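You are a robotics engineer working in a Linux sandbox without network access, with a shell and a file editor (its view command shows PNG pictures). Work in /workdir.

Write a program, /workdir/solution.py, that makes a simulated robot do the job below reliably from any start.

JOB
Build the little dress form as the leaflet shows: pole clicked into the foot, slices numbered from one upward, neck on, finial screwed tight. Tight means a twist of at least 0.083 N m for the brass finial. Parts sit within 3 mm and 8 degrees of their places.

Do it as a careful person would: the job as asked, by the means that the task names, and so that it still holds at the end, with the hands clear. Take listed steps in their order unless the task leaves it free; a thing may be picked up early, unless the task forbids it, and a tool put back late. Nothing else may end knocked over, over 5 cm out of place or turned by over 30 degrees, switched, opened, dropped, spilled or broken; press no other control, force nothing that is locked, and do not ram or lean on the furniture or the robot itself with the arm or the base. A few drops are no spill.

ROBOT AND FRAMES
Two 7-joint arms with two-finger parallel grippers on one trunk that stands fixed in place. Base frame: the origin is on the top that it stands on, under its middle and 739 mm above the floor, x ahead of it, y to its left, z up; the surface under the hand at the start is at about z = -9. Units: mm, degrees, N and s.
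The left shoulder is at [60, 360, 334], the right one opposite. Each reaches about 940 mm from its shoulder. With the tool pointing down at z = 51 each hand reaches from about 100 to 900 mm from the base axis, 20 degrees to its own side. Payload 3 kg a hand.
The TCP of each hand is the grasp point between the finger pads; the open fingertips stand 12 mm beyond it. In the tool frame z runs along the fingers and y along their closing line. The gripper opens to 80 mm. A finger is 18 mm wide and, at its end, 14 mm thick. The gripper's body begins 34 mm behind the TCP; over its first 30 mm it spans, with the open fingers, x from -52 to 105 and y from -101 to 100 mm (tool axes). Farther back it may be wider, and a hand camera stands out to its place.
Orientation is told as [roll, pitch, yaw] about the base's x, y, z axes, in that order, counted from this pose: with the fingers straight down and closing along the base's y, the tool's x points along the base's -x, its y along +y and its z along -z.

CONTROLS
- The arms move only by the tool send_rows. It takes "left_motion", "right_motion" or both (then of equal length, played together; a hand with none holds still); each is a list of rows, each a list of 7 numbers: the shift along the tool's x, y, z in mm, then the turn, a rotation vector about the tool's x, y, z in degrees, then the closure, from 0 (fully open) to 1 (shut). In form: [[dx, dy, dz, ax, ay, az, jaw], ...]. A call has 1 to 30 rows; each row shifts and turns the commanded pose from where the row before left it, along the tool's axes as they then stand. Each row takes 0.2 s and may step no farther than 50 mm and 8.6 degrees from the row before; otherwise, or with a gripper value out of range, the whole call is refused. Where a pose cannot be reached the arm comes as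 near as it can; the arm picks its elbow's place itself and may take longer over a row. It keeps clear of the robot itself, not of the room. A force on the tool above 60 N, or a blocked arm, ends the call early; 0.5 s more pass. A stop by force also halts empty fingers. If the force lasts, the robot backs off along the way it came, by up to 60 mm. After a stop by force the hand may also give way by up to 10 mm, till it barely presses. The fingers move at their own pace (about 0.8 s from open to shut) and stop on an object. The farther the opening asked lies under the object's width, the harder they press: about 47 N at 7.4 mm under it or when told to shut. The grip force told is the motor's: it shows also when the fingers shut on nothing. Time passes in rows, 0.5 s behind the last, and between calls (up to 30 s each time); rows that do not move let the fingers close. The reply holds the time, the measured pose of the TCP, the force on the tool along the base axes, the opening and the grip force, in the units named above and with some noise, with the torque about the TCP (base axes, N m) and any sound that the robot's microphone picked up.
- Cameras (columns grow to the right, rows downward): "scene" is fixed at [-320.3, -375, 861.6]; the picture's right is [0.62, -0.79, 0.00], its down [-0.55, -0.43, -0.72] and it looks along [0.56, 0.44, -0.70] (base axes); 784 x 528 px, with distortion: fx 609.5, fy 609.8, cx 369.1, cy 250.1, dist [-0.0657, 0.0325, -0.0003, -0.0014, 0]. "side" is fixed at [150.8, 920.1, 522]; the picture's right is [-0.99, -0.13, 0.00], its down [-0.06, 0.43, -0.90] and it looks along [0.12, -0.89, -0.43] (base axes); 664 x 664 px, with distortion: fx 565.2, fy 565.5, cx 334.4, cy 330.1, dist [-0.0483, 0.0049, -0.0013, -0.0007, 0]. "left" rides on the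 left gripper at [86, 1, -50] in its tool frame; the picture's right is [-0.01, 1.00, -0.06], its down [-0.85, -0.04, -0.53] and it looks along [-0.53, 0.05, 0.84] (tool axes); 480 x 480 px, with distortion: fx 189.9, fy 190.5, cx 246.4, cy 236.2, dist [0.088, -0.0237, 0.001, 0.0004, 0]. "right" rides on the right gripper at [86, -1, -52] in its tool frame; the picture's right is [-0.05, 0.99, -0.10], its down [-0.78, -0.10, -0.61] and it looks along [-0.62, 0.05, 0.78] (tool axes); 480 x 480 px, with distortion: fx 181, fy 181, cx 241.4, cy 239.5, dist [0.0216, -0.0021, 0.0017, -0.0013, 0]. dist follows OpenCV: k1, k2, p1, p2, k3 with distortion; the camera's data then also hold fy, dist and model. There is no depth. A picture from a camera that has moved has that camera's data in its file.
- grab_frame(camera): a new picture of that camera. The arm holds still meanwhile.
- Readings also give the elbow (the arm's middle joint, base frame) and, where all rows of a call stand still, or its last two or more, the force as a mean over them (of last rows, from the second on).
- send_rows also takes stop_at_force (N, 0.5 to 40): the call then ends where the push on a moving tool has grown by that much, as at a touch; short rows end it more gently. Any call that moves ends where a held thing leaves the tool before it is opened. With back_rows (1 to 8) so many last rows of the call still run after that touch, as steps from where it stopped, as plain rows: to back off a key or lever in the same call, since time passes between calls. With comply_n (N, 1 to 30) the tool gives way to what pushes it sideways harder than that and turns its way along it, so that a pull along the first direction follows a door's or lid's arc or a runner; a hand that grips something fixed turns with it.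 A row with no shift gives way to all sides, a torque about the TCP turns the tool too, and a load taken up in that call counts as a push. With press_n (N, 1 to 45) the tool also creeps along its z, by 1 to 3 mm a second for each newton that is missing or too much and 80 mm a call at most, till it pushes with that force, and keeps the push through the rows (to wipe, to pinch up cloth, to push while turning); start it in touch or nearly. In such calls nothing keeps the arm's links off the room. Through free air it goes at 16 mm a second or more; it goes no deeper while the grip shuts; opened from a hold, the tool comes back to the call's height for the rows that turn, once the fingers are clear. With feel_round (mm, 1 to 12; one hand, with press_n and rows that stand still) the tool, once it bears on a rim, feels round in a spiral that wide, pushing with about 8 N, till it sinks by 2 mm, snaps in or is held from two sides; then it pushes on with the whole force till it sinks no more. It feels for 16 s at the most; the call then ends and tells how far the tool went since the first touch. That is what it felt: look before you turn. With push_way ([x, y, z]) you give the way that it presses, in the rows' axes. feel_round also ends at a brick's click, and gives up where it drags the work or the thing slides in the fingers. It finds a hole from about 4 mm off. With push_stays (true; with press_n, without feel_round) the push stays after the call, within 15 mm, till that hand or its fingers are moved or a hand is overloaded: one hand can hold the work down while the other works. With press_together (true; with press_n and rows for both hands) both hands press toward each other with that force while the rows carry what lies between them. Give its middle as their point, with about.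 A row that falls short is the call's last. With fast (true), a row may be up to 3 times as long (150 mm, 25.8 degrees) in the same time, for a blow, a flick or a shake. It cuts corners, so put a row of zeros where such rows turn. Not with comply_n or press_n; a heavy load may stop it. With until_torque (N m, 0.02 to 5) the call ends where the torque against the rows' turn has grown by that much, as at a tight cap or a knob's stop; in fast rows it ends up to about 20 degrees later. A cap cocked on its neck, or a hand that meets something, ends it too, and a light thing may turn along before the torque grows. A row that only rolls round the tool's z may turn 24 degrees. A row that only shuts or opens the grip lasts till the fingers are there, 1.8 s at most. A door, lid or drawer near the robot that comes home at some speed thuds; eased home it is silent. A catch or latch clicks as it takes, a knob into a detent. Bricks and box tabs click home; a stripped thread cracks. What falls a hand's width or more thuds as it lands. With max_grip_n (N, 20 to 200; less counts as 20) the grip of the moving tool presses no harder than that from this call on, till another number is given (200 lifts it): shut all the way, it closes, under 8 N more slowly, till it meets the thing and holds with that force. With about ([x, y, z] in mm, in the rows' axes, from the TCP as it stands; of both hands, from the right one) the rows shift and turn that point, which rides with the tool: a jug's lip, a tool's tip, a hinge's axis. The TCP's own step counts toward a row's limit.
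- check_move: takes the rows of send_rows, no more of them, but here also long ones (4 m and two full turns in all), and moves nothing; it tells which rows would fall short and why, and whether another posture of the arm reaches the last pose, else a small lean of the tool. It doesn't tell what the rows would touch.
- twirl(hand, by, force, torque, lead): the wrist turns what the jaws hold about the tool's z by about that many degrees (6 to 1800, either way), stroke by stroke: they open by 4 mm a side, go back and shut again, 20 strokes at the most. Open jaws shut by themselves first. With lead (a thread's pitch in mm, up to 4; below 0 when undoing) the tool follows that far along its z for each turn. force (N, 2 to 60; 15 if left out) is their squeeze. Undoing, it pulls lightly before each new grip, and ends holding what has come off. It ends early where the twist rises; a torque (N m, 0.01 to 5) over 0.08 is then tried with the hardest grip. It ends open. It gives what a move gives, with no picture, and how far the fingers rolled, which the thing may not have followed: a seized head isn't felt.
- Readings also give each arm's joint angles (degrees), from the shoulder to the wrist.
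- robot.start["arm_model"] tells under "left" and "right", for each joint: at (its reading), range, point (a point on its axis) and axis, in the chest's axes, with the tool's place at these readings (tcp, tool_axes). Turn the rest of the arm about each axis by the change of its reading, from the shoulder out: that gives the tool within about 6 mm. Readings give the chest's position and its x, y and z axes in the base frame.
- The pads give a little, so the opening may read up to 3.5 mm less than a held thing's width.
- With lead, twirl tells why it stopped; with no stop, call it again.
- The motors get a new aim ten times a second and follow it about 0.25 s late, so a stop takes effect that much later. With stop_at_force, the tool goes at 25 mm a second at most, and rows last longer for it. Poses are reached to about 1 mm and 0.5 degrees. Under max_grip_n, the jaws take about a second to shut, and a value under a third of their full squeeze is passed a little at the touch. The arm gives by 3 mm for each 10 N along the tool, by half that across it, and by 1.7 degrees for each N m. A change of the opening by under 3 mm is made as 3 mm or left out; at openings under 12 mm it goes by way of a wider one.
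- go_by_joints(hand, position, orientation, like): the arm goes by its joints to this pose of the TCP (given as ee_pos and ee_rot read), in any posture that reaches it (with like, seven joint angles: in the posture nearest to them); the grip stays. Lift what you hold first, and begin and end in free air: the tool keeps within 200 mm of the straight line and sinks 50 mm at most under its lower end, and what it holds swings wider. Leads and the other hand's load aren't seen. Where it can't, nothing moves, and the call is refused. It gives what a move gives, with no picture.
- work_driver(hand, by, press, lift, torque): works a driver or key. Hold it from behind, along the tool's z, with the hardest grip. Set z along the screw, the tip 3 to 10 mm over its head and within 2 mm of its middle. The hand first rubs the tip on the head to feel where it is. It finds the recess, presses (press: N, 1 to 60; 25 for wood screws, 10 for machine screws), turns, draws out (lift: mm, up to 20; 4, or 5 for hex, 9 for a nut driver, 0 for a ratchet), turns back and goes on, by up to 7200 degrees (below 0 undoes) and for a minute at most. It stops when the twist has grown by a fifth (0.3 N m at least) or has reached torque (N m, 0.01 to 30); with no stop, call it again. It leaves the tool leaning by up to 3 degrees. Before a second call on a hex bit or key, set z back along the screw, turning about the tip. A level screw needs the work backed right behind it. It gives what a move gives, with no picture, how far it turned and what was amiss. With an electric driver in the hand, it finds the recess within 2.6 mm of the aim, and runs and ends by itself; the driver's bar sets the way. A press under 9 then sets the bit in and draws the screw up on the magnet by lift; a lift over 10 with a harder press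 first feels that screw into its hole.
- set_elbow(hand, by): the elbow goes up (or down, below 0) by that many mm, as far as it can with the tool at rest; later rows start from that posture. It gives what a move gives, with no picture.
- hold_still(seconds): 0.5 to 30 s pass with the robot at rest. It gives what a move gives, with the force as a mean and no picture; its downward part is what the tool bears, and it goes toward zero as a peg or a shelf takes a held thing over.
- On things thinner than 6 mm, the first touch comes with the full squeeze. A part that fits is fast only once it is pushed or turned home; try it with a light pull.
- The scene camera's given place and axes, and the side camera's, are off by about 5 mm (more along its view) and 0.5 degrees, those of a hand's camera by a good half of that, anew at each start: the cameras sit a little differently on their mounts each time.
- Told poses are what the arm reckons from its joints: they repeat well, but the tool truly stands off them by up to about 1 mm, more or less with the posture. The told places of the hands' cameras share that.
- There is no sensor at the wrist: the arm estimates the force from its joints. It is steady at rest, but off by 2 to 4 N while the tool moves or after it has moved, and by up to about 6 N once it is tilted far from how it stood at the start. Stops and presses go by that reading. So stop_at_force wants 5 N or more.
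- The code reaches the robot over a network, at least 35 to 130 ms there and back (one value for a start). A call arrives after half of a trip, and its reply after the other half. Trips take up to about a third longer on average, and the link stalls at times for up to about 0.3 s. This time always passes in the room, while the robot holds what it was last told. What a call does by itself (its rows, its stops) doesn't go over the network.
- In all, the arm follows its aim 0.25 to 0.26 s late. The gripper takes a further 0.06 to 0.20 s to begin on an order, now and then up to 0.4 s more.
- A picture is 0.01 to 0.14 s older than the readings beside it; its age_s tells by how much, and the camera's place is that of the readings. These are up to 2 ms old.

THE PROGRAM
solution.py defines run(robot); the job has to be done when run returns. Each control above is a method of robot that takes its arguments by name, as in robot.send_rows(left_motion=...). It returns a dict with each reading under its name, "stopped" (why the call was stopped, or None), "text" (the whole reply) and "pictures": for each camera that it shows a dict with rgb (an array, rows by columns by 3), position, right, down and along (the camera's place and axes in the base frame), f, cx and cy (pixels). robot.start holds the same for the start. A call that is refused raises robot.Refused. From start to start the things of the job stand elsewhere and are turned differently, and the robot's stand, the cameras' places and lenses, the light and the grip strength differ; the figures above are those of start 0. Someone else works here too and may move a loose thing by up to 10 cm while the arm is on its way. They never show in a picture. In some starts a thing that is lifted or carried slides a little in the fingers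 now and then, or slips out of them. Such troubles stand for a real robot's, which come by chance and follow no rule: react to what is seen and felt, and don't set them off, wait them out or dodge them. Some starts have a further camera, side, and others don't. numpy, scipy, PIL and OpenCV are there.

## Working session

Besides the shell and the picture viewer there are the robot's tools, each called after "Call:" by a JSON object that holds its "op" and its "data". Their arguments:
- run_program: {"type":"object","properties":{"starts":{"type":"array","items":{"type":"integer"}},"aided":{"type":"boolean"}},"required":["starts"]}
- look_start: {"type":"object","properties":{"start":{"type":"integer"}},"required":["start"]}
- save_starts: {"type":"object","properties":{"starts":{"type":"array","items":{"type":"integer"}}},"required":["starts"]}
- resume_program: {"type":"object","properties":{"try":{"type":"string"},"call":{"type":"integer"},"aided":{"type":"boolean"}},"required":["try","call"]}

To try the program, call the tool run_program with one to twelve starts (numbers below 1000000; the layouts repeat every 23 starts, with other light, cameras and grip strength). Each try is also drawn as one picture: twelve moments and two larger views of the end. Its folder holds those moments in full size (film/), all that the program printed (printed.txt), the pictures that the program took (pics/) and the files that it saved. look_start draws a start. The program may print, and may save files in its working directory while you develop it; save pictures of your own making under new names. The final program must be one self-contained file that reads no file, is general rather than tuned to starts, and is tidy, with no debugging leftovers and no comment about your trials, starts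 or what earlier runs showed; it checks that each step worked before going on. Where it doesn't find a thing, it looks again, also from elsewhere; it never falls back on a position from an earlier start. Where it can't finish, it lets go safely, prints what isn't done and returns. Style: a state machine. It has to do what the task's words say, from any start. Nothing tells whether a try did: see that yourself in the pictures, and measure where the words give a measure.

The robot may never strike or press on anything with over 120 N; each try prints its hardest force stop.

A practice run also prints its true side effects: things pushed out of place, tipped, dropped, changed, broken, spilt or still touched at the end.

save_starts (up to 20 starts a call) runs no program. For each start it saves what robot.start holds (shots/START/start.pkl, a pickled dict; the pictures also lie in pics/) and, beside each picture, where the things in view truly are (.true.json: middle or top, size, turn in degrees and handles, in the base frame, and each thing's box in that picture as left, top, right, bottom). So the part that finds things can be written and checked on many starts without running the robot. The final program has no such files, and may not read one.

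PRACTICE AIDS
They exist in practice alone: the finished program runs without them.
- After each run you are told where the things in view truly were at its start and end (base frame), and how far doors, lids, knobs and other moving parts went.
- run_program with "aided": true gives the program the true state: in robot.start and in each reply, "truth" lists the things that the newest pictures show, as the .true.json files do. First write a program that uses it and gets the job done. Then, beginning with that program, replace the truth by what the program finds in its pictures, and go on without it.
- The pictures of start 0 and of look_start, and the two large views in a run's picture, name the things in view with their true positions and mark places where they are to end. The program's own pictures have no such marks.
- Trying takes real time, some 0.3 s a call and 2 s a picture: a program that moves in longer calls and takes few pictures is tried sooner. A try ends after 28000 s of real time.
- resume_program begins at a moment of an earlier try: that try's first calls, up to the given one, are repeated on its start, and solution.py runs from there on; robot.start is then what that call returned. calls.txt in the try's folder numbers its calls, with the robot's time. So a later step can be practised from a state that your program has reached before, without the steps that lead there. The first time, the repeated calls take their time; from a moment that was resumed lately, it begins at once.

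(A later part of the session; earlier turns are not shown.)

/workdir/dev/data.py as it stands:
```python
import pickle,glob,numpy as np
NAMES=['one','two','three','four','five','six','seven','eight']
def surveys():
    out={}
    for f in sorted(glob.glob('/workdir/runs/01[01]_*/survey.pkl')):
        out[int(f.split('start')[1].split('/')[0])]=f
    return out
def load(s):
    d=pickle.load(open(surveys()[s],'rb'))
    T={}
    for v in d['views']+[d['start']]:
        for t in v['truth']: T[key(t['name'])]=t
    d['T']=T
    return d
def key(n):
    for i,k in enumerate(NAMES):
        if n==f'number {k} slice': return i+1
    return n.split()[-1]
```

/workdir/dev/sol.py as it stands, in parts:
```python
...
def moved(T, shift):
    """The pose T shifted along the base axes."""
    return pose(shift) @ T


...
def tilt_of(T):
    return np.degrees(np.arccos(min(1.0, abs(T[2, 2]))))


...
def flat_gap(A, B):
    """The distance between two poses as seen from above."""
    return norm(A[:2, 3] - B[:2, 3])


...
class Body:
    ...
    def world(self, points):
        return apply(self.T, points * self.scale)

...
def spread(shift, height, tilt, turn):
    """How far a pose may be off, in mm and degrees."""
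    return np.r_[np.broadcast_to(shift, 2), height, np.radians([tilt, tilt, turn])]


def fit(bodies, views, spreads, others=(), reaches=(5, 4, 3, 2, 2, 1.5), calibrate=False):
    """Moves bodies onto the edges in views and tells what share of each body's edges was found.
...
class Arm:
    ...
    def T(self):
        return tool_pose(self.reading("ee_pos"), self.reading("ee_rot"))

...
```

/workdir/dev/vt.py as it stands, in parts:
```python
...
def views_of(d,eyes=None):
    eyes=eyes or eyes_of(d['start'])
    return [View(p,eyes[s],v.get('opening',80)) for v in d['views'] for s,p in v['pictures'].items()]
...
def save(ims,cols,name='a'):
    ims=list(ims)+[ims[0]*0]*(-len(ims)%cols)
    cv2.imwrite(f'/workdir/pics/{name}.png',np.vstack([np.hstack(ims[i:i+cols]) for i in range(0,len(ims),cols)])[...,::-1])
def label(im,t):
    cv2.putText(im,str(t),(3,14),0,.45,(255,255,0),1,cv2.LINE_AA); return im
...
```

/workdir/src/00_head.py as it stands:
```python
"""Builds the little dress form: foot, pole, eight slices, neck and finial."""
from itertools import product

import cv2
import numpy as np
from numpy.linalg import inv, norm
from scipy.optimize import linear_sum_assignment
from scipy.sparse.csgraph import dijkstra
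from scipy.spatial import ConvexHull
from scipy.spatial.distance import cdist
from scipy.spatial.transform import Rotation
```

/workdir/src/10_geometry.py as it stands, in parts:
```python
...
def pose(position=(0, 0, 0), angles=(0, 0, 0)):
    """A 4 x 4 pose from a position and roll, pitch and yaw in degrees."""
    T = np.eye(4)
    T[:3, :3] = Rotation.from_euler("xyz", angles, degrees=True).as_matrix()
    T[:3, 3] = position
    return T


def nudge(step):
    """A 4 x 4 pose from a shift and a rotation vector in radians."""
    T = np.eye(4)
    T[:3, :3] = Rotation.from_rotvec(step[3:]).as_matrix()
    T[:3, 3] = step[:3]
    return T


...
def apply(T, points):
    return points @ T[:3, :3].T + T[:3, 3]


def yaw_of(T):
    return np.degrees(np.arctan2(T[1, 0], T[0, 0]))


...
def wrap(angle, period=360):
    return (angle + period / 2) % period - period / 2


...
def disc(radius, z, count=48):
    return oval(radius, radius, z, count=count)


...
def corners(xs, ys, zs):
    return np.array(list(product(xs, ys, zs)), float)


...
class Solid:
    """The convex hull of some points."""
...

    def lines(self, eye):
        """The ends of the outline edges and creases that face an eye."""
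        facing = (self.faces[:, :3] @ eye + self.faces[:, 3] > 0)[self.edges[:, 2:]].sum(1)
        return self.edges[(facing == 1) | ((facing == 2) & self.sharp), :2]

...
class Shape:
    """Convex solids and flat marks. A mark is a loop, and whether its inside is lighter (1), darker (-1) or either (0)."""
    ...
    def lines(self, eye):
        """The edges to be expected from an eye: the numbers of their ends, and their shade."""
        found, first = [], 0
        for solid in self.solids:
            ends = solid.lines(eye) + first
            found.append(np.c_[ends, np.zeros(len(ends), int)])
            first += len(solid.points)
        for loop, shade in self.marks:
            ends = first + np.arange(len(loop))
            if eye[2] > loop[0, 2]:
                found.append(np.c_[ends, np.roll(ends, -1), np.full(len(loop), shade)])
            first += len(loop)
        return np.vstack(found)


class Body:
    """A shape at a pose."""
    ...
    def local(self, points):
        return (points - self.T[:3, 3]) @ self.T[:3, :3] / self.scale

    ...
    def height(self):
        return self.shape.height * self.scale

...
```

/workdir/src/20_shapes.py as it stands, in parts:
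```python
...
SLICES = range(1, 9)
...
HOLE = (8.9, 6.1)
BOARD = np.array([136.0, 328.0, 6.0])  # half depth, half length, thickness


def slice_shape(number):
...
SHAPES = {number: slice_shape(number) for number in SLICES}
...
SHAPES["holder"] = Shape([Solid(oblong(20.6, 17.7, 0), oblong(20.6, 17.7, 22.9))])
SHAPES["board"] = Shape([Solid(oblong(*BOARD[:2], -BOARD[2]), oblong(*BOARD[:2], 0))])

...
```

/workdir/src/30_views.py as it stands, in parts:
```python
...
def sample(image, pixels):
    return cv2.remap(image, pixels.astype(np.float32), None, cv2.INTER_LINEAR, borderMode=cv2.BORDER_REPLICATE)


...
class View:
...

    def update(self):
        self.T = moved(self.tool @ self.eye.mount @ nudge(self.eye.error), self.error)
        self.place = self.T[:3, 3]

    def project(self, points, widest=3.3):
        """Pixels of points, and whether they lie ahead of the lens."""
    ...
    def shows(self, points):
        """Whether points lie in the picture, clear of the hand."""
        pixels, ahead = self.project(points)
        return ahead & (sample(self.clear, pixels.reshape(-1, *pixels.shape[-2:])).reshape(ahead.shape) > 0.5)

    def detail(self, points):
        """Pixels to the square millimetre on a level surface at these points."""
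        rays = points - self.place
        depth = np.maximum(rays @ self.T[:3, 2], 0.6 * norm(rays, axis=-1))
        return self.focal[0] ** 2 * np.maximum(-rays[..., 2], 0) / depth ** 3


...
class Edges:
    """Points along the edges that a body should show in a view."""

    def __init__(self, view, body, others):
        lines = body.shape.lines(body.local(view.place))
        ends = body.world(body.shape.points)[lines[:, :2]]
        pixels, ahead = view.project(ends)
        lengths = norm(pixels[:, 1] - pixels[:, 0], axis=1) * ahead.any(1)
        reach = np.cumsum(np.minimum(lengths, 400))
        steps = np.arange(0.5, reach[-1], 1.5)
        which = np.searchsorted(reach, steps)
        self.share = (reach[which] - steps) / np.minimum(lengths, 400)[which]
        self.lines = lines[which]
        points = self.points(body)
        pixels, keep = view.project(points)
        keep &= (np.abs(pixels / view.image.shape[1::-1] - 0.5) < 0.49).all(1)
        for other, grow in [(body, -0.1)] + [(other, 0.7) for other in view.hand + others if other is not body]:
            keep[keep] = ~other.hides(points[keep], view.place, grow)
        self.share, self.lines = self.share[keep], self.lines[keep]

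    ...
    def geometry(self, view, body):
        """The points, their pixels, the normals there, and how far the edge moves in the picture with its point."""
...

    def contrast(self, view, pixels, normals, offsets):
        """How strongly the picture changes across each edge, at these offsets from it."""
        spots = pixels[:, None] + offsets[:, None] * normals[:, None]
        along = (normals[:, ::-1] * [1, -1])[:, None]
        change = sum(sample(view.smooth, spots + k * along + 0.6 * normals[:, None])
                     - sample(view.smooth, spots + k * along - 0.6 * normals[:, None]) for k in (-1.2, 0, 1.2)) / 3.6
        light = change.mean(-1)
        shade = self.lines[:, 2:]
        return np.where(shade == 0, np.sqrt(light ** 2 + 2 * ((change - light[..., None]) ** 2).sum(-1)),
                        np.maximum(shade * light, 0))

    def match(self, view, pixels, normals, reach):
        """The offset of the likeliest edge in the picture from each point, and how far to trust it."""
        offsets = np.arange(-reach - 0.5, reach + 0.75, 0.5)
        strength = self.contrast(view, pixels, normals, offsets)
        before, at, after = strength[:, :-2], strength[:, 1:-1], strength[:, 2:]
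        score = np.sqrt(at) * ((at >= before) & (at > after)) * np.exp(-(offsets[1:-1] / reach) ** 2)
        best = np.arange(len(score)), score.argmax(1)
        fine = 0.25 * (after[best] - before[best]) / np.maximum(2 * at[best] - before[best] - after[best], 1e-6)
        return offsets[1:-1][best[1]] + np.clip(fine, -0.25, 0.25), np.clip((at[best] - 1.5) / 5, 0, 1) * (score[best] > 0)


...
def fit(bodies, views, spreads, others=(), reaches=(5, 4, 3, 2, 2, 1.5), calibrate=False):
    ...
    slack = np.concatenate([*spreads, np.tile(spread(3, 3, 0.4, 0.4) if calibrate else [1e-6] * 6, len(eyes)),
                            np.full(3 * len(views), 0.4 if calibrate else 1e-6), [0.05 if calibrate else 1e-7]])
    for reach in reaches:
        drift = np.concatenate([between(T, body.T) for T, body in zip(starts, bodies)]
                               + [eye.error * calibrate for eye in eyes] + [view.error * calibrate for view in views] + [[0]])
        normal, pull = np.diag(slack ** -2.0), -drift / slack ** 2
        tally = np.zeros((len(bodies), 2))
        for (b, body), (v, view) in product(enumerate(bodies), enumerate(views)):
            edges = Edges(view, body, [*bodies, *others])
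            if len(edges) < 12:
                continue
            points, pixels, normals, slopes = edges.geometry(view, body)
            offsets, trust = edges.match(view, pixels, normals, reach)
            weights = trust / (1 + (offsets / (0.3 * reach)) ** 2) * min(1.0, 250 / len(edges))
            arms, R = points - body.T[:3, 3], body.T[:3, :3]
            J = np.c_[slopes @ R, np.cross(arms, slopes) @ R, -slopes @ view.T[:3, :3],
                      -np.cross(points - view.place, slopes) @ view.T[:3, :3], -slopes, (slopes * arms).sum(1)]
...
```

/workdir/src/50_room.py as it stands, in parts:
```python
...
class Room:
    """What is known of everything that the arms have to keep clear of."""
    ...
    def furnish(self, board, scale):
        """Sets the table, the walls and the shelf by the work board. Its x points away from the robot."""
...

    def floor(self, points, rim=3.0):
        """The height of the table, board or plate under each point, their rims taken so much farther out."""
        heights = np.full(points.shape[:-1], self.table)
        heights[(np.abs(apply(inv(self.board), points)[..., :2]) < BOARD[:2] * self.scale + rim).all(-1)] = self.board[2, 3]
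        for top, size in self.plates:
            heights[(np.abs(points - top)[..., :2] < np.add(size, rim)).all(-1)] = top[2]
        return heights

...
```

View /workdir/pics/a.png

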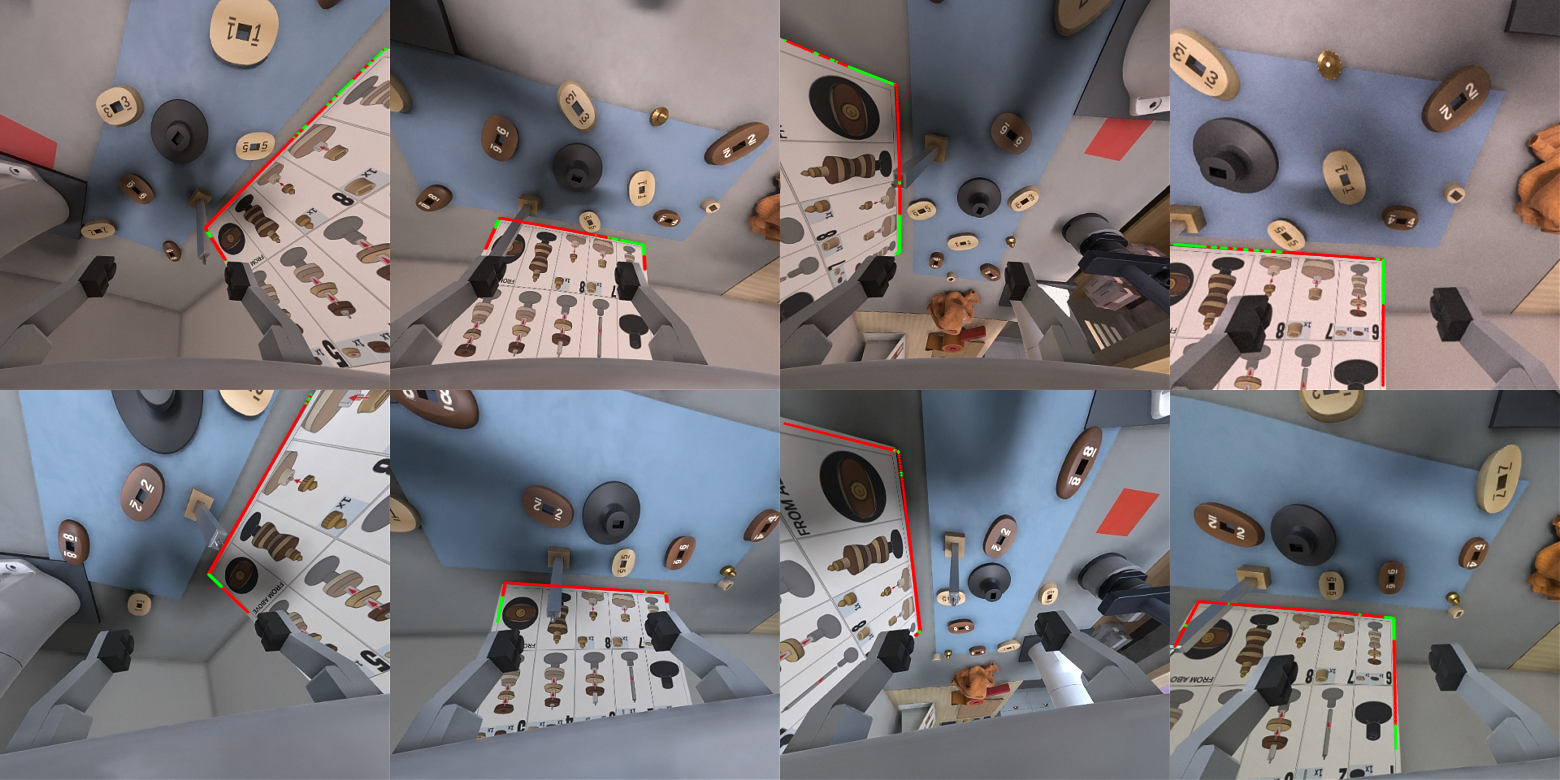

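```bash
cd /workdir; python3 - <<'E'
p='/workdir/src/20_shapes.py'; s=open(p).read()
s=s.replace('''SHAPES["board"] =''','''SHAPES["leaflet"] = Shape([Solid(corners([0], [-210, 210], [3]), corners([180], [-210, 210], [262]), [[181, 0, 259]])])
SHAPES["board"] =''')
s=s.replace('BOARD = np.array([136.0, 328.0, 6.0])  # half depth, half length, thickness\n','BOARD = np.array([136.0, 328.0, 6.0])  # half depth, half length, thickness\nHOLDER_ON_BOARD = np.array([89.0, -103.2, 0.0])\n')
open(p,'w').write(s)
p='/workdir/src/10_geometry.py'; s=open(p).read()
s=s.replace('''    def lines(self, eye):
        """The edges to be''','''    def lines(self, eye, marked):
        """The edges to be''').replace("            if eye[2] > loop[0, 2]:","            if marked and eye[2] > loop[0, 2]:")
open(p,'w').write(s)
p='/workdir/src/00_head.py'; s=open(p).read()
s=s.replace('from itertools','from functools import cache, cached_property\nfrom itertools'); open(p,'w').write(s)
p='/workdir/src/30_views.py'; s=open(p).read()
s=s.replace('''    def update(self):''','''    @cached_property
    def tint(self):
        """How much redder than blue each pixel is."""
        red, _, blue = cv2.split(cv2.GaussianBlur(self.image, (0, 0), 1.2) + 6)
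        return np.log(red / blue)

    @cached_property
    def light(self):
        return self.image.mean(2)

    @cached_property
    def gradients(self):
        soft = cv2.GaussianBlur(self.image, (0, 0), 1.0)
        return [cv2.Sobel(soft, -1, *way, scale=1 / 8) for way in ((1, 0), (0, 1))]

    def update(self):''')
s=s.replace('''    def __init__(self, view, body, others):
        lines = body.shape.lines(body.local(view.place))''','''    def __init__(self, view, body, others, marked=True):
        lines = body.shape.lines(body.local(view.place), marked)''')
s=s.replace('''        lengths = norm(pixels[:, 1] - pixels[:, 0], axis=1) * ahead.any(1)
        reach = np.cumsum(np.minimum(lengths, 400))
        steps = np.arange(0.5, reach[-1], 1.5)
        which = np.searchsorted(reach, steps)
        self.share = (reach[which] - steps) / np.minimum(lengths, 400)[which]
''','''        long = norm(ends[:, 1] - ends[:, 0], axis=1) > 250
        lengths = np.where(long, 300, norm(pixels[:, 1] - pixels[:, 0], axis=1).clip(max=400) * ahead.any(1))
        reach = np.cumsum(lengths)
        steps = np.arange(0.5, reach[-1], 1.5)
        which = np.searchsorted(reach, steps)
        self.share = (reach[which] - steps) / lengths[which]
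''')
a=s.index('    def contrast('); b=s.index('    def match(')
s=s[:a]+'''    def strength(self, change):
        """How well changes of colour across the edges, one row to a point, suit them."""
        light = change.mean(-1)
        shade = self.lines[:, 2:]
        return np.where(shade == 0, np.sqrt(light ** 2 + 2 * ((change - light[..., None]) ** 2).sum(-1)),
                        np.maximum(shade * light, 0))

'''+s[b:]
s=s.replace('''        strength = self.contrast(view, pixels, normals, offsets)
''','''        across, along = normals[:, None], (normals[:, ::-1] * [1, -1])[:, None]
        spots = pixels[:, None] + offsets[:, None] * across
        strength = self.strength(sum(side * sample(view.smooth, spots + k * along + 0.6 * side * across)
                                     for k, side in product((-1.2, 0, 1.2), (1, -1))) / 3.6)
''')
s=s.replace("edges = Edges(view, body, [*bodies, *others])","edges = Edges(view, body, [*bodies, *others], marked=reach < 3.5)")
s+='''def sweep(body, views, others, *ranges):
    """Moves a body to the best of all shifts along its x, y and z and turns about them, given as six ranges."""
    steps = np.array(list(product(*ranges)), float)
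    turns = Rotation.from_rotvec(steps[:, 3:], degrees=True).as_matrix()
    scores = np.zeros(len(steps))
    for view in views:
        edges = Edges(view, body, others)
        if len(edges) < 12:
            continue
        every = slice(None, None, 1 + len(edges) // 200)
        edges.lines, edges.share = edges.lines[every], edges.share[every]
        points, _, normals, _ = edges.geometry(view, body)
        tried = np.einsum("kij,nj->nki", turns, body.local(points) * body.scale) + steps[:, :3]
        pixels = view.project(apply(body.T, tried))[0]
        change = sum(sample(gradient, pixels) * normals[:, k, None, None] for k, gradient in enumerate(view.gradients))
        scores += np.sqrt(edges.strength(change).clip(max=16)).sum(0)
    best = steps[scores.argmax()]
    body.T = body.T @ nudge(np.r_[best[:3], np.radians(best[3:])])


def span(reach, step):
    return np.arange(-(reach // step), reach // step + 1) * step


'''
open(p,'w').write(s)
E
cat > src/35_finding.py <<'E'
# ---------------------------------------------------------------- finding the things

@cache
def pattern(name):
    """The look of the marks on a shape's top, at one pixel to the millimetre."""
    fine, (a, b) = 8, (25, 12) if name in SLICES else (12, 9)
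    marks = SHAPES[name].marks
    canvas = np.zeros(((2 * b + 1) * fine, (2 * a + 1) * fine), np.float32)
    for group, level in ((marks[:1], marks[0][1] or -0.15), (marks[1:], marks[-1][1] * 0.9)):
        cv2.fillPoly(canvas, [((loop[:, :2] + [a + 0.5, b + 0.5]) * fine).astype(np.int32) for loop, _ in group], level)
    return cv2.GaussianBlur(cv2.resize(canvas, (2 * a + 1, 2 * b + 1), interpolation=cv2.INTER_AREA), (0, 0), 0.9)


def read_marks(view, names, T, scale, reach, turns):
    """For each name, how like its marks the picture is around the pose T, and the pose where it is most so."""
    b, a = np.array(pattern(names[0]).shape) // 2 + reach
    x, y = np.meshgrid(np.arange(-a, a + 1.0), np.arange(-b, b + 1.0))
    top = np.stack([x, y, np.full(x.shape, SHAPES[names[0]].height)], -1) * scale
    best = dict.fromkeys(names, (0.0, T))
    for turn in turns:
        turned = T @ pose(angles=(0, 0, turn))
        points = apply(turned, top)
        patch, shown = sample(view.light, view.project(points)[0]), view.shows(points)
        covered = cv2.matchTemplate(shown.astype(np.float32), np.ones_like(pattern(names[0])), cv2.TM_CCORR)
        for name in names:
            likeness = cv2.matchTemplate(patch, pattern(name), cv2.TM_CCOEFF_NORMED)
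            _, score, _, spot = cv2.minMaxLoc(likeness * (covered > 0.9 * pattern(name).size))
            if score > best[name][0]:
                best[name] = score, turned @ pose([*(np.array(spot) - reach) * scale, 0])
    return best


def best_views(views, point, count):
    """The views that show a point in most detail."""
    around = point + disc(22, 0, 6)
    return sorted([view for view in views if view.shows(around).all()], key=lambda view: -view.detail(point))[:count]


class Map:
    """What views agree on, as seen from above at one height."""

    STEP = 2.5

    def __init__(self, views, height):
        x, y = np.meshgrid(np.arange(30, 660, self.STEP), np.arange(-680, 760, self.STEP))
        self.points = np.stack([x, y, np.full(x.shape, height)], -1)
        self.warm, self.blue, self.dark, total = np.zeros((4, *x.shape))
        for view in views:
            weight = view.detail(self.points) * view.shows(self.points)
            pixels = view.project(self.points)[0]
            tint = sample(view.tint, pixels) - view.eye.cast
            self.warm += weight * (tint > 0.17)
            self.blue += weight * (tint < -0.17)
            self.dark += weight * (np.abs(tint) < 0.25) * (sample(view.light, pixels) < 0.8 * np.median(view.light))
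            total += weight
        for layer in (self.warm, self.blue, self.dark):
            layer /= np.maximum(total, 0.15)

    def patches(self, mask):
        """The points of each connected patch of a mask, the largest first."""
        count, labels = cv2.connectedComponents(cv2.morphologyEx(mask.astype(np.uint8), cv2.MORPH_OPEN, np.ones((2, 2))))
        return sorted((self.points[labels == k] for k in range(1, count)), key=len, reverse=True)

    def peaks(self, layer, radius, least):
        """The places where a disc of that radius is best filled."""
        size = 2 * int(radius / self.STEP) + 1
        brush = cv2.getStructuringElement(cv2.MORPH_ELLIPSE, (size, size))
        filled = cv2.GaussianBlur(cv2.filter2D(layer, -1, brush / brush.sum()), (0, 0), size / 6)
        found = []
        while filled.max() > least and len(found) < 30:
            found.append(self.points.reshape(-1, 3)[filled.argmax()])
            filled[norm(self.points - found[-1], axis=-1) < 1.7 * radius] = 0
        return found


def find_board(views):
    patches = (layout := Map(views, 0.0)).patches(layout.blue > 0.5)
    if not patches:
        return None
    middle, sides, turn = cv2.minAreaRect(patches[0][:, :2].astype(np.float32))
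    scale = max(sides) / 2 / BOARD[1]
    if not 0.85 < scale < 1.2 or abs(min(sides) / 2 / BOARD[0] / scale - 1) > 0.15:
        return None
    return Body("board", SHAPES["board"], pose([*middle, -2], (0, 0, wrap(turn + 90 * (sides[0] > sides[1]), 180))), scale)


E
./py <<'E'
ims=[]
for s in surveys():
    d=load(s); V=views_of(d)
    for e in (V[0].eye,V[-1].eye): e.cast=np.median(np.concatenate([v.tint[v.clear>0] for v in V if v.eye is e]))
    t=time.time(); m=Map(V,9.); b=find_board(V); tb=d['T'].get('board')
    print(s,round(time.time()-t,1),np.r_[V[0].eye.cast,V[-1].eye.cast],b and np.r_[b.T[:2,3],yaw_of(b.T)-90,b.scale],tb and np.r_[tb['centre'][:2],tb['yaw'],tb['size'][0]/656])
    im=(np.dstack([m.warm,m.dark,m.blue]).transpose(1,0,2)[::-1,::-1]*255).astype('u1')
    ims.append(label(cv2.resize(im,(518,227),interpolation=cv2.INTER_AREA),s))
save(ims,3)
E
```

```text
0 0.6 [-0.05 -0.01] [ 292.7     6.16 -100.84    1.  ] [ 292.    2. -101.    1.]
3 0.6 [0.15 0.1 ] [358.08  98.86 -83.53   1.07] [352.    96.   -84.     1.07]
6 0.6 [0.09 0.02] [302.58   2.03 -97.67   1.  ] [299.  -3. -98.   1.]
24 0.6 [-0.    0.16] [367.1  -71.04 -86.42   1.05] [364.   -78.   -87.     1.06]
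25 0.7 [0.15 0.12] [344.4  -56.8  -93.15   1.  ] [341.   -60.   -93.     0.99]
27 0.6 [ 0.08 -0.03] [367.22  -0.85 -94.62   1.01] [364.  -3. -95.   1.]
28 0.6 [-0.12 -0.07] [341.39  17.66 -99.02   1.01] [339.  16. -99.   1.]
31 0.5 [0.15 0.03] [ 343.25 -148.44  -91.75    1.  ] [ 340.   -150.    -92.      0.99]
32 0.6 [0.18 0.15] [ 378.28 -154.5   -83.66    1.01] [ 375. -156.  -84.    1.]
35 0.6 [0.12 0.12] [323.27 -63.84 -96.46   1.03] [320.   -68.   -96.     1.03]
36 0.6 [ 0.03 -0.06] [318.49  27.72 -99.78   1.08] [316.    27.   -99.     1.07]
37 0.6 [0.09 0.18] [366.5  131.67 -91.79   1.03] [359.   129.   -93.     1.02]
40 0.7 [0.07 0.15] [330.63 -17.53 -87.61   1.01] [328.   -19.   -88.     1.01]
41 0.6 [0.01 0.05] [ 316.42    3.65 -104.72    1.08] [ 332.      3.   -104.      1.05]
43 0.6 [0.09 0.14] [346.23  24.82 -98.13   1.01] [344.    24.   -98.     1.01]
```

View /workdir/pics/a.png

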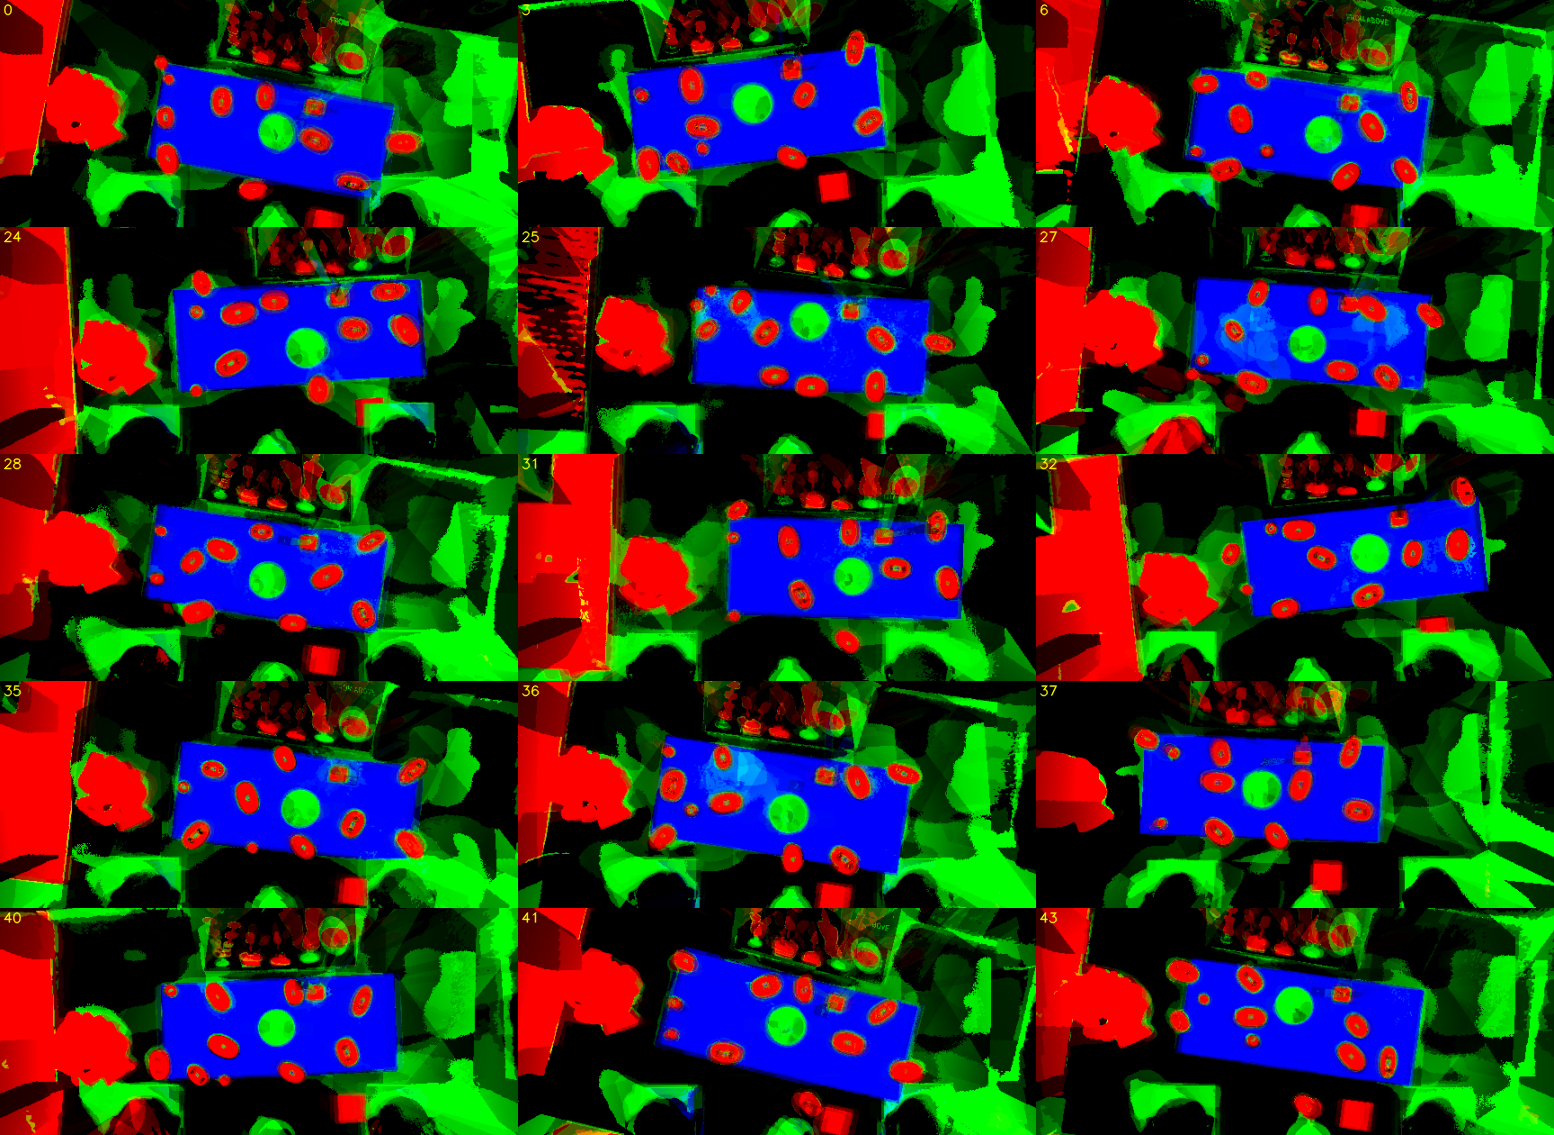

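```bash
cd /workdir; python3 - <<'E'
p='/workdir/src/35_finding.py'; s=open(p).read()
a=s.index('    def patches(')
s=s[:a]+'''    def brush(self, radius):
        return cv2.getStructuringElement(cv2.MORPH_ELLIPSE, (2 * int(radius / self.STEP) + 1,) * 2)

    def bulk(self, layer, radius):
        """Where a layer has room for a disc of that radius."""
        return cv2.morphologyEx((layer > 0.5).astype(np.uint8), cv2.MORPH_OPEN, self.brush(radius))

    def patches(self, mask):
        """The points of each connected patch of a mask, the largest first."""
        count, labels = cv2.connectedComponents(mask)
        return sorted((self.points[labels == k] for k in range(1, count)), key=len, reverse=True)

    def peaks(self, layer, radius, least):
        """The places where a disc of that radius is best filled."""
        brush = self.brush(radius)
        filled = cv2.GaussianBlur(cv2.filter2D(layer, -1, brush / brush.sum()), (0, 0), len(brush) / 6)
        found = []
        while filled.max() > least and len(found) < 24:
            found.append(self.points.reshape(-1, 3)[filled.argmax()])
            filled[norm(self.points - found[-1], axis=-1) < 1.8 * radius] = 0
        return found

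    def without(self, layer, bodies, rim):
        """A layer with the ground that bodies stand on left out."""
        keep = np.ones(layer.shape, np.uint8)
        for body in bodies:
            cells = (body.world(body.shape.points)[:, :2] - self.points[0, 0, :2]) / self.STEP
            cv2.fillConvexPoly(keep, cv2.convexHull(cells.round().astype(np.int32)), 0)
        return layer * cv2.erode(keep, self.brush(rim))


LEVEL = spread(3, 3, 0.05, 4)
LOOSE = spread(3, 4, 10, 5)
WIDE = (8, 6, 5, 4, 4, 3, 2.5, 2, 1.5)


def find_board(views):
    """The work board, with the cameras set right by its edges."""
    for eye in {view.eye for view in views}:
        eye.cast = np.median(np.concatenate([view.tint[view.clear > 0] for view in views if view.eye is eye]))
    layout = Map(views, 0.0)
    for patch in layout.patches(layout.bulk(layout.blue, 14))[:1]:
        middle, sides, turn = cv2.minAreaRect(patch[:, :2].astype(np.float32))
        board = Body("board", SHAPES["board"], pose([*middle, -2], (0, 0, wrap(turn + 90 * (sides[0] > sides[1]), 180))),
                     max(sides) / 2 / BOARD[1])
        sweep(board, views, [], span(16, 4), span(16, 4), span(8, 4), [0], [0], span(2, 0.7))
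        share = fit([board], views, [spread(5, 5, 0.05, 2)], reaches=WIDE, calibrate=True)[0]
        if share > 0.3 and 0.85 < board.scale < 1.2:
            return board
    return None


def settle(body, views, room):
    """Fits a part that may lie askew, lays it flat if it all but is, and tells how well it fits."""
    others = room.others(body.name)
    share = fit([body], views, [LOOSE], others)[0]
    floor = room.floor(body.T[None, :3, 3], rim=0)[0]
    if tilt_of(body.T) * body.shape.outline[:, 0].max() < 120 and abs(body.T[2, 3] - floor) < 2.5:
        body.T = pose([*body.T[:2, 3], floor], (0, 0, yaw_of(body.T)))
        share = fit([body], views, [spread(2, 0.5, 0.05, 3)], others, reaches=(3, 2, 1.5))[0]
    return share


def find_foot(views, room):
    layout = Map(views, room.board[2, 3] + 12)
    near = (np.abs(apply(inv(room.board), layout.points)[..., :2]) < BOARD[:2] + 30).all(-1)
    found = []
    for spot in layout.peaks(layout.dark * near, 45, 0.4)[:3]:
        foot = Body("foot", SHAPES["foot"], pose([*spot[:2], room.board[2, 3]]), room.scale)
        seen = best_views(views, spot, 5)
        sweep(foot, seen, [], span(12, 2), span(12, 2), [0], [0], [0], [0])
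        fit([foot], seen, [spread(3, 0.5, 0.05, 0.01)], reaches=(5, 4, 4))
        sweep(foot, seen, [], [0], [0], [0], [0], [0], span(90, 3))
        found.append((fit([foot], seen, [spread(2, 0.5, 0.05, 4)], reaches=(3, 2, 1.5))[0], foot))
    return likeliest(found, 0.35)


def find_leaflet(views, room):
    """The leaflet stands beyond the board."""
    T = room.board @ pose([BOARD[0] * room.scale + 40, 0, room.table - room.board[2, 3]])
    leaflet = Body("leaflet", SHAPES["leaflet"], T)
    sweep(leaflet, views, [], span(42, 3), [0], [0], [0], [0], span(9, 0.75))
    sweep(leaflet, views, [], span(9, 3), span(140, 3), [0], [0], [0], span(1.5, 0.75))
    return likeliest([(fit([leaflet], views, [spread(5, 1, 0.05, 2)])[0], leaflet)], 0.3)


def find_clutter(views, room):
    """Low mounds over whatever large, warm-coloured things lie beside the board."""
    layout = Map(views, room.table + 25)
    beside = np.abs(apply(inv(room.board), layout.points)[..., 1]) < 630
    mounds = []
    for patch in layout.patches(layout.bulk(layout.warm * beside, 55)):
        rim = cv2.convexHull(patch[:, :2].astype(np.float32))[:, 0]
        mounds.append(Body("clutter", Shape([Solid(np.c_[rim, np.zeros(len(rim))], np.c_[
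            0.55 * rim + 0.45 * patch[:, :2].mean(0), np.full(len(rim), 95)])]), pose((0, 0, room.table))))
    return mounds


def likeliest(found, least):
    share, body = max(found, key=lambda pair: pair[0], default=(0, None))
    return body if share > least else None


def find_parts(views, room, names):
    """Those of the named slices, neck and finial that the views show lying about."""
    layout = Map(views, room.board[2, 3] + 10)
    warm = layout.warm * (1 - cv2.dilate(layout.bulk(layout.warm, 48), layout.brush(5)))
    warm = layout.without(warm, [room.things[name] for name in ("leaflet", "holder") if name in room.things], 4)
    warm *= norm(layout.points[..., :2] - room.things["foot"].T[:2, 3], axis=-1) > 40
    found = find_slices(views, room, layout.peaks(warm, 21, 0.5))
    warm = layout.without(warm, found.values(), 5)
    for name, (share, body) in find_knobs(views, room, layout.peaks(warm, 12, 0.35)).items():
        found[name] = body
    return {name: found[name] for name in names if name in found}


def lying(name, spot, room):
    return Body(name, SHAPES[name], pose([*spot[:2], room.floor(spot[None], rim=10)[0]]), room.scale)


def find_slices(views, room, spots):
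    scores, guesses = np.zeros((len(spots), len(SLICES))), []
    for row, spot in zip(scores, spots):
        reads = [read_marks(view, SLICES, lying(1, spot, room).T, room.scale, 12, span(86, 8))
                 for view in best_views(views, spot, 3)]
        guesses.append({number: max((read[number] for read in reads), key=lambda pair: pair[0], default=None)
                        for number in SLICES})
        row[:] = [np.mean([read[number][0] for read in reads] or 0) for number in SLICES]
    tried = {}
    for row, guess, spot in zip(scores, guesses, spots):
        seen = best_views(views, spot, 5)
        for k in np.flatnonzero(row > max(0.45, row.max() - 0.12)):
            body = Body(SLICES[k], SHAPES[SLICES[k]], guess[SLICES[k]][1], room.scale)
            share = settle(body, seen, room)
            row[k] += 1 + share if share > 0.45 else 0
            tried[tuple(spot), k] = body
    found = {}
    for j, k in zip(*linear_sum_assignment(scores * (scores > 1), maximize=True)):
        body = tried.get((tuple(spots[j]), k))
        if scores[j, k] > 1 and all(flat_gap(body.T, other.T) > 25 for other in found.values()):
            found[SLICES[k]] = body
    return found


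def find_knobs(views, room, spots):
    """The neck and the finial, each with how well it fits."""
    found = {}
    for spot in spots[:8]:
        seen, tried = best_views(views, spot, 6), []
        for name in ("neck", "finial") if seen else ():
            body = lying(name, spot, room)
            sweep(body, seen, [], span(9, 1.5), span(9, 1.5), [0], [0], [0], span(80, 20) if name == "neck" else [0])
            sweep(body, seen, [], span(3, 1.5), span(3, 1.5), span(3, 3), span(16, 8), span(16, 8), [0])
            tried.append((settle(body, seen, room), body))
        share, body = max(tried, key=lambda pair: pair[0], default=(0, None))
        if DEBUG: print('knob', spot, [round(t[0], 2) for t in tried])
        if share > max(0.5, found.get(body and body.name, [0])[0]):
            found[body.name] = share, body
    return found


DEBUG = False
E_='''
s=s.replace("\nE_=","\n")
open(p,'w').write(s)
p='/workdir/src/50_room.py'; s=open(p).read()
s=s.replace('''    def floor(self''','''    def others(self, name):
        return [body for other, body in self.things.items() if other != name]

    def floor(self''')
open(p,'w').write(s)
E
cat >> dev/vt.py <<'E'
def stock(V,verbose=False):
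    room=Room([np.array([60,360,334.]),np.array([60,-360,334.])])
    board=find_board(V); room.furnish(board.T,board.scale)
    foot=room.things['foot']=find_foot(V,room)
    T=board.T@pose(HOLDER_ON_BOARD*board.scale,(0,0,90))
    room.things['holder']=Body('holder',SHAPES['holder'],T,board.scale)
    room.things['pole']=Body('pole',SHAPES['pole'],moved(T,(0,0,4)),board.scale)
    room.things['leaflet']=find_leaflet(V,room)
    room.things.update(find_parts(V,room,[*SLICES,'neck','finial']))
    bs=[board]+[b for k,b in room.things.items() if k!='leaflet']
    q=fit(bs,V,[LOOSE if tilt_of(b.T)>.5 else LEVEL for b in bs],calibrate=True,reaches=(3,3,2,2,1.5))
    room.furnish(board.T,board.scale)
    return room,{b.name:x for b,x in zip(bs,q)}
def report(s,room,q,T):
    bad=[];E=[]
    for k in [*SLICES,'neck','finial','foot','pole','leaflet']:
        b=room.things.get(k); t=T[k]
        if b is None: bad.append(f'{k} MISSING'); continue
        c=b.world(np.array([96.5,0,0] if k=='leaflet' else [0,0,b.shape.height/2])); e=c-t['centre']; dy=wrap(yaw_of(b.T)-t['yaw']-90*(k=='leaflet'),180)*(k!='finial')
        if k=='leaflet': e[2]=0
        E.append(e[2])
        if norm(e[:2])>(1.3 if k!='leaflet' else 5) or abs(e[2])>2.5 or abs(dy)>2.5 or abs(tilt_of(b.T)-t['tilt'])>2.5: bad.append(f"{k} {e.round(1)} yaw {dy:.1f} tilt {tilt_of(b.T):.0f}/{t['tilt']}")
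    print(s,'dz %.1f'%np.median(E),'q',np.array([q.get(k,0) for k in [*SLICES,'neck','finial','foot','pole']]),bad)
E
./py <<'E'
for s in surveys():
    d=load(s); V=views_of(d); t=time.time()
    room,q=stock(V); report(f'{s} {time.time()-t:.0f}s',room,q,d['T'])
E
```

```text
0 17s dz 4.3 q [0.9  0.94 0.92 0.91 0.89 0.91 0.95 0.83 0.   0.   0.73 0.76] ['1 [ 0.6 -0.4  4.4] yaw 0.2 tilt 4/4', '2 [ 0.7 -0.   4.2] yaw -0.3 tilt 0/0', '3 [0.4 0.1 4.4] yaw -0.0 tilt 0/0', '4 [0.  0.2 4.3] yaw 0.2 tilt 0/0', '5 [0.  0.1 4.4] yaw 0.0 tilt 0/0', '6 [0.5 0.1 4.1] yaw -0.4 tilt 0/0', '7 [-0.   0.4  3.8] yaw 0.4 tilt 0/0', '8 [ 0.8 -0.6  4. ] yaw 0.1 tilt 0/0', 'neck MISSING', 'finial MISSING', 'foot [0.4 0.  4.9] yaw -76.9 tilt 0/0', 'pole [ 0.8 -0.2  5.2] yaw 0.1 tilt 0/0']
3 17s dz 1.7 q [0.   0.   0.91 0.92 0.95 0.93 0.91 0.74 0.   0.   0.76 0.76] ['1 MISSING', '2 MISSING', '3 [ 1.3 -0.8  1.4] yaw 0.4 tilt 0/0', '8 [1.9 0.4 2.9] yaw 0.8 tilt 0/0', 'neck MISSING', 'finial MISSING', 'foot [ 0.7 -0.6  1.7] yaw -10.0 tilt 0/0']
6 18s dz -1.3 q [0.92 0.87 0.92 0.77 0.91 0.89 0.93 0.8  0.   0.82 0.81 0.74] ['8 [ 0.3  1.5 -1. ] yaw -0.1 tilt 0/0', 'neck MISSING']
24 21s dz -5.3 q [0.89 0.9  0.91 0.88 0.89 0.9  0.92 0.75 0.   0.78 0.77 0.75] ['1 [-0.  -0.3 -5.5] yaw 0.5 tilt 0/0', '2 [-0.9  0.2 -5.2] yaw -0.1 tilt 0/0', '3 [-1.1  0.2 -5.1] yaw -0.1 tilt 6/6', '4 [-0.4 -0.2 -6. ] yaw -0.6 tilt 8/8', '5 [-0.9 -0.5 -5.1] yaw -0.3 tilt 0/0', '6 [-0.4  0.1 -5.6] yaw 0.3 tilt 0/0', '7 [-0.5 -0.1 -5.1] yaw -0.1 tilt 0/0', '8 [-0.3 -0.  -5.3] yaw -0.1 tilt 0/0', 'neck MISSING', 'finial [-0.4  0.3 -5.5] yaw 0.0 tilt 0/0', 'foot [-0.1  0.1 -5.4] yaw -2.2 tilt 0/0', 'pole [-0.3 -0.4 -5.7] yaw 0.4 tilt 0/0']
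25 20s dz 1.7 q [0.94 0.86 0.92 0.75 0.88 0.91 0.93 0.73 0.   0.65 0.76 0.79] ['8 [-0.4 -0.7  3. ] yaw 0.6 tilt 5/5', 'neck MISSING', 'finial [-0.5  0.3  3. ] yaw 0.0 tilt 3/0']
27 17s dz -1.4 q [0.91 0.92 0.94 0.83 0.88 0.94 0.95 0.82 0.   0.   0.76 0.76] ['neck MISSING', 'finial MISSING']
28 16s dz 0.0 q [0.91 0.92 0.92 0.91 0.91 0.92 0.91 0.76 0.   0.   0.79 0.78] ['neck MISSING', 'finial MISSING']
31 16s dz 1.2 q [0.88 0.87 0.86 0.82 0.87 0.88 0.93 0.73 0.76 0.86 0.66 0.73] ['neck [ 0.5 -0.1  0.9] yaw -53.3 tilt 0/0', 'foot [ 0.1 -0.2  1.5] yaw -87.0 tilt 0/0']
32 17s dz 1.2 q [0.93 0.91 0.91 0.88 0.92 0.91 0.9  0.68 0.   0.83 0.67 0.76] ['8 [0.8 1.2 1.1] yaw -0.1 tilt 6/6', 'neck MISSING', 'foot [ 0.6 -0.1  1. ] yaw -78.5 tilt 0/0']
35 20s dz 0.1 q [0.96 0.93 0.93 0.88 0.94 0.9  0.91 0.78 0.   0.   0.72 0.79] ['neck MISSING', 'finial MISSING', 'foot [-0.1 -0.6 -0.4] yaw -62.8 tilt 0/0']
36 18s dz -0.2 q [0.89 0.89 0.92 0.88 0.88 0.84 0.94 0.76 0.   0.   0.76 0.76] ['neck MISSING', 'finial MISSING']
37 22s dz -0.5 q [0.89 0.91 0.91 0.82 0.91 0.9  0.93 0.73 0.96 0.84 0.6  0.7 ] ['foot [ 0.2  0.5 -0.7] yaw -66.5 tilt 0/0', 'leaflet [ 1.1 -6.   0. ] yaw 0.3 tilt 0/0']
40 19s dz -0.2 q [0.89 0.82 0.88 0.83 0.87 0.88 0.84 0.74 0.   0.   0.71 0.74] ['neck MISSING', 'finial MISSING', 'foot [ 0.3 -0.1 -0.3] yaw 60.1 tilt 0/0']
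41 17s dz -3.3 q [0.96 0.88 0.9  0.72 0.9  0.93 0.93 0.8  0.   0.   0.72 0.8 ] ['1 [ 0.   0.3 -3.5] yaw -0.4 tilt 0/0', '2 [ 0.2  0.5 -3.6] yaw -0.1 tilt 0/0', '3 [-0.3 -0.1 -3.3] yaw -0.4 tilt 0/0', '4 [ 1.2  0.9 -3.3] yaw -0.6 tilt 0/0', '5 [-0.1 -0.1 -3.3] yaw 0.1 tilt 0/0', '6 [ 0.1  0.4 -3.4] yaw 0.2 tilt 0/0', '7 [-0.2 -0.7 -3.5] yaw -0.1 tilt 0/0', '8 [-0.3 -0.1 -2.9] yaw -0.1 tilt 0/0', 'neck MISSING', 'finial MISSING', 'foot [ 0.4  0.  -3.6] yaw -59.1 tilt 0/0', 'pole [ 0.  -0.4 -3.1] yaw 0.3 tilt 0/0']
43 17s dz 0.9 q [0.92 0.8  0.89 0.8  0.9  0.87 0.88 0.86 0.   0.   0.72 0.69] ['4 [-0.1 -1.4  0.5] yaw 0.2 tilt 12/11', 'neck MISSING', 'finial MISSING', 'foot [-0.1 -1.2  1.4] yaw 38.1 tilt 0/0']
```

```bash
cd /workdir; ls src dev; python3 - <<'E'
p='/workdir/src/35_finding.py'; s=open(p).read()
s=s.replace('''        sweep(foot, seen, [], [0], [0], [0], [0], [0], span(90, 3))
''','''        turn_to_marks(foot, seen[:3], 3)
''')
s=s.replace('''def best_views(''','''def turn_to_marks(body, views, reach):
    """Turns a round body so that its hole lies as the views show it, and tells how like a hole that is."""
    turns = span(87, 6)
    scores = [np.mean([read_marks(view, [body.name], body.T, body.scale, reach, [turn])[body.name][0] for view in views] or 0)
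              for turn in turns]
    body.T = body.T @ pose(angles=(0, 0, turns[np.argmax(scores)]))
    return max(scores)


def best_views(''')
s=s.replace('''span(80, 20) if name == "neck" else [0])
''','''[0])
            if name == "neck":
                turn_to_marks(body, seen[:3], 5)
''')
open(p,'w').write(s)
E
./py <<'E'
sol.DEBUG=True
for s in (3,35,0):
    d=load(s); V=views_of(d); print(s,d['T']['neck']['centre'],d['T']['finial']['centre'],d['T'][1]['centre'],d['T'][2]['centre'])
    room,q=stock(V); print([k for k in room.things])
E
```

```text
dev:
aid.py
base.py
build.sh
closeups.py
data.py
lay.py
learn.py
ov.py
sheet.py
sol.py
survey_collect.py
sv.py
v0.py
vt.py
w.py

src:
00_head.py
10_geometry.py
20_shapes.py
30_views.py
35_finding.py
40_kinematics.py
50_room.py
3 [392.0, 414.0, 9.0] [246.0, 247.0, 15.0] [420.0, 274.0, 8.0] [305.0, 246.0, 8.0]
knob [ 147.5  -110.     11.36] [np.float64(0.18), np.float64(0.13)]
knob [370.   750.    11.36] [np.float64(0.14), np.float64(0.22)]
knob [392.5  750.    11.36] [np.float64(0.28), np.float64(0.22)]
knob [ 125.   -110.     11.36] [np.float64(0.21), np.float64(0.12)]
knob [415.   752.5   11.36] [np.float64(0.26), np.float64(0.27)]
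knob [437.5  757.5   11.36] [np.float64(0.2), np.float64(0.27)]
knob [460.   757.5   11.36] [np.float64(0.23), np.float64(0.22)]
knob [447.5  277.5   11.36] [np.float64(0.23), np.float64(0.22)]
['foot', 'holder', 'pole', 'leaflet', 3, 4, 5, 6, 7, 8]
35 [364.0, 248.0, 5.0] [195.0, 59.0, 11.0] [334.0, 72.0, 4.0] [230.0, 216.0, 4.0]
knob [272.5  410.     6.03] [np.float64(0.35), np.float64(0.24)]
knob [122.5  607.5    6.03] [np.float64(0.29), np.float64(0.31)]
knob [  70.   -225.      6.03] [np.float64(0.22), np.float64(0.2)]
knob [145.   602.5    6.03] [np.float64(0.17), np.float64(0.23)]
knob [280.   462.5    6.03] [np.float64(0.31), np.float64(0.29)]
knob [290.   485.     6.03] [np.float64(0.29), np.float64(0.36)]
knob [277.5  385.     6.03] [np.float64(0.22), np.float64(0.28)]
knob [285.   440.     6.03] [np.float64(0.33), np.float64(0.3)]
['foot', 'holder', 'pole', 'leaflet', 1, 2, 3, 4, 5, 6, 7, 8]
0 [485.0, 309.0, 3.0] [440.0, 288.0, 11.0] [263.0, -360.0, 2.0] [271.0, -119.0, 5.0]
knob [  32.5 -140.    11.1] [np.float64(0.15), np.float64(0.15)]
knob [290.  575.   11.1] [np.float64(0.36), np.float64(0.35)]
knob [560.  615.   11.1] [np.float64(0.16), np.float64(0.21)]
knob [532.5 617.5  11.1] [np.float64(0.21), np.float64(0.29)]
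knob [  55.  -132.5   11.1] [np.float64(0.15), np.float64(0.15)]
knob [282.5 552.5  11.1] [np.float64(0.32), np.float64(0.33)]
knob [510.  620.   11.1] [np.float64(0.32), np.float64(0.31)]
knob [  50.  -155.    11.1] [np.float64(0.39), np.float64(0.23)]
['foot', 'holder', 'pole', 'leaflet', 1, 2, 3, 4, 5, 6, 7, 8]
```

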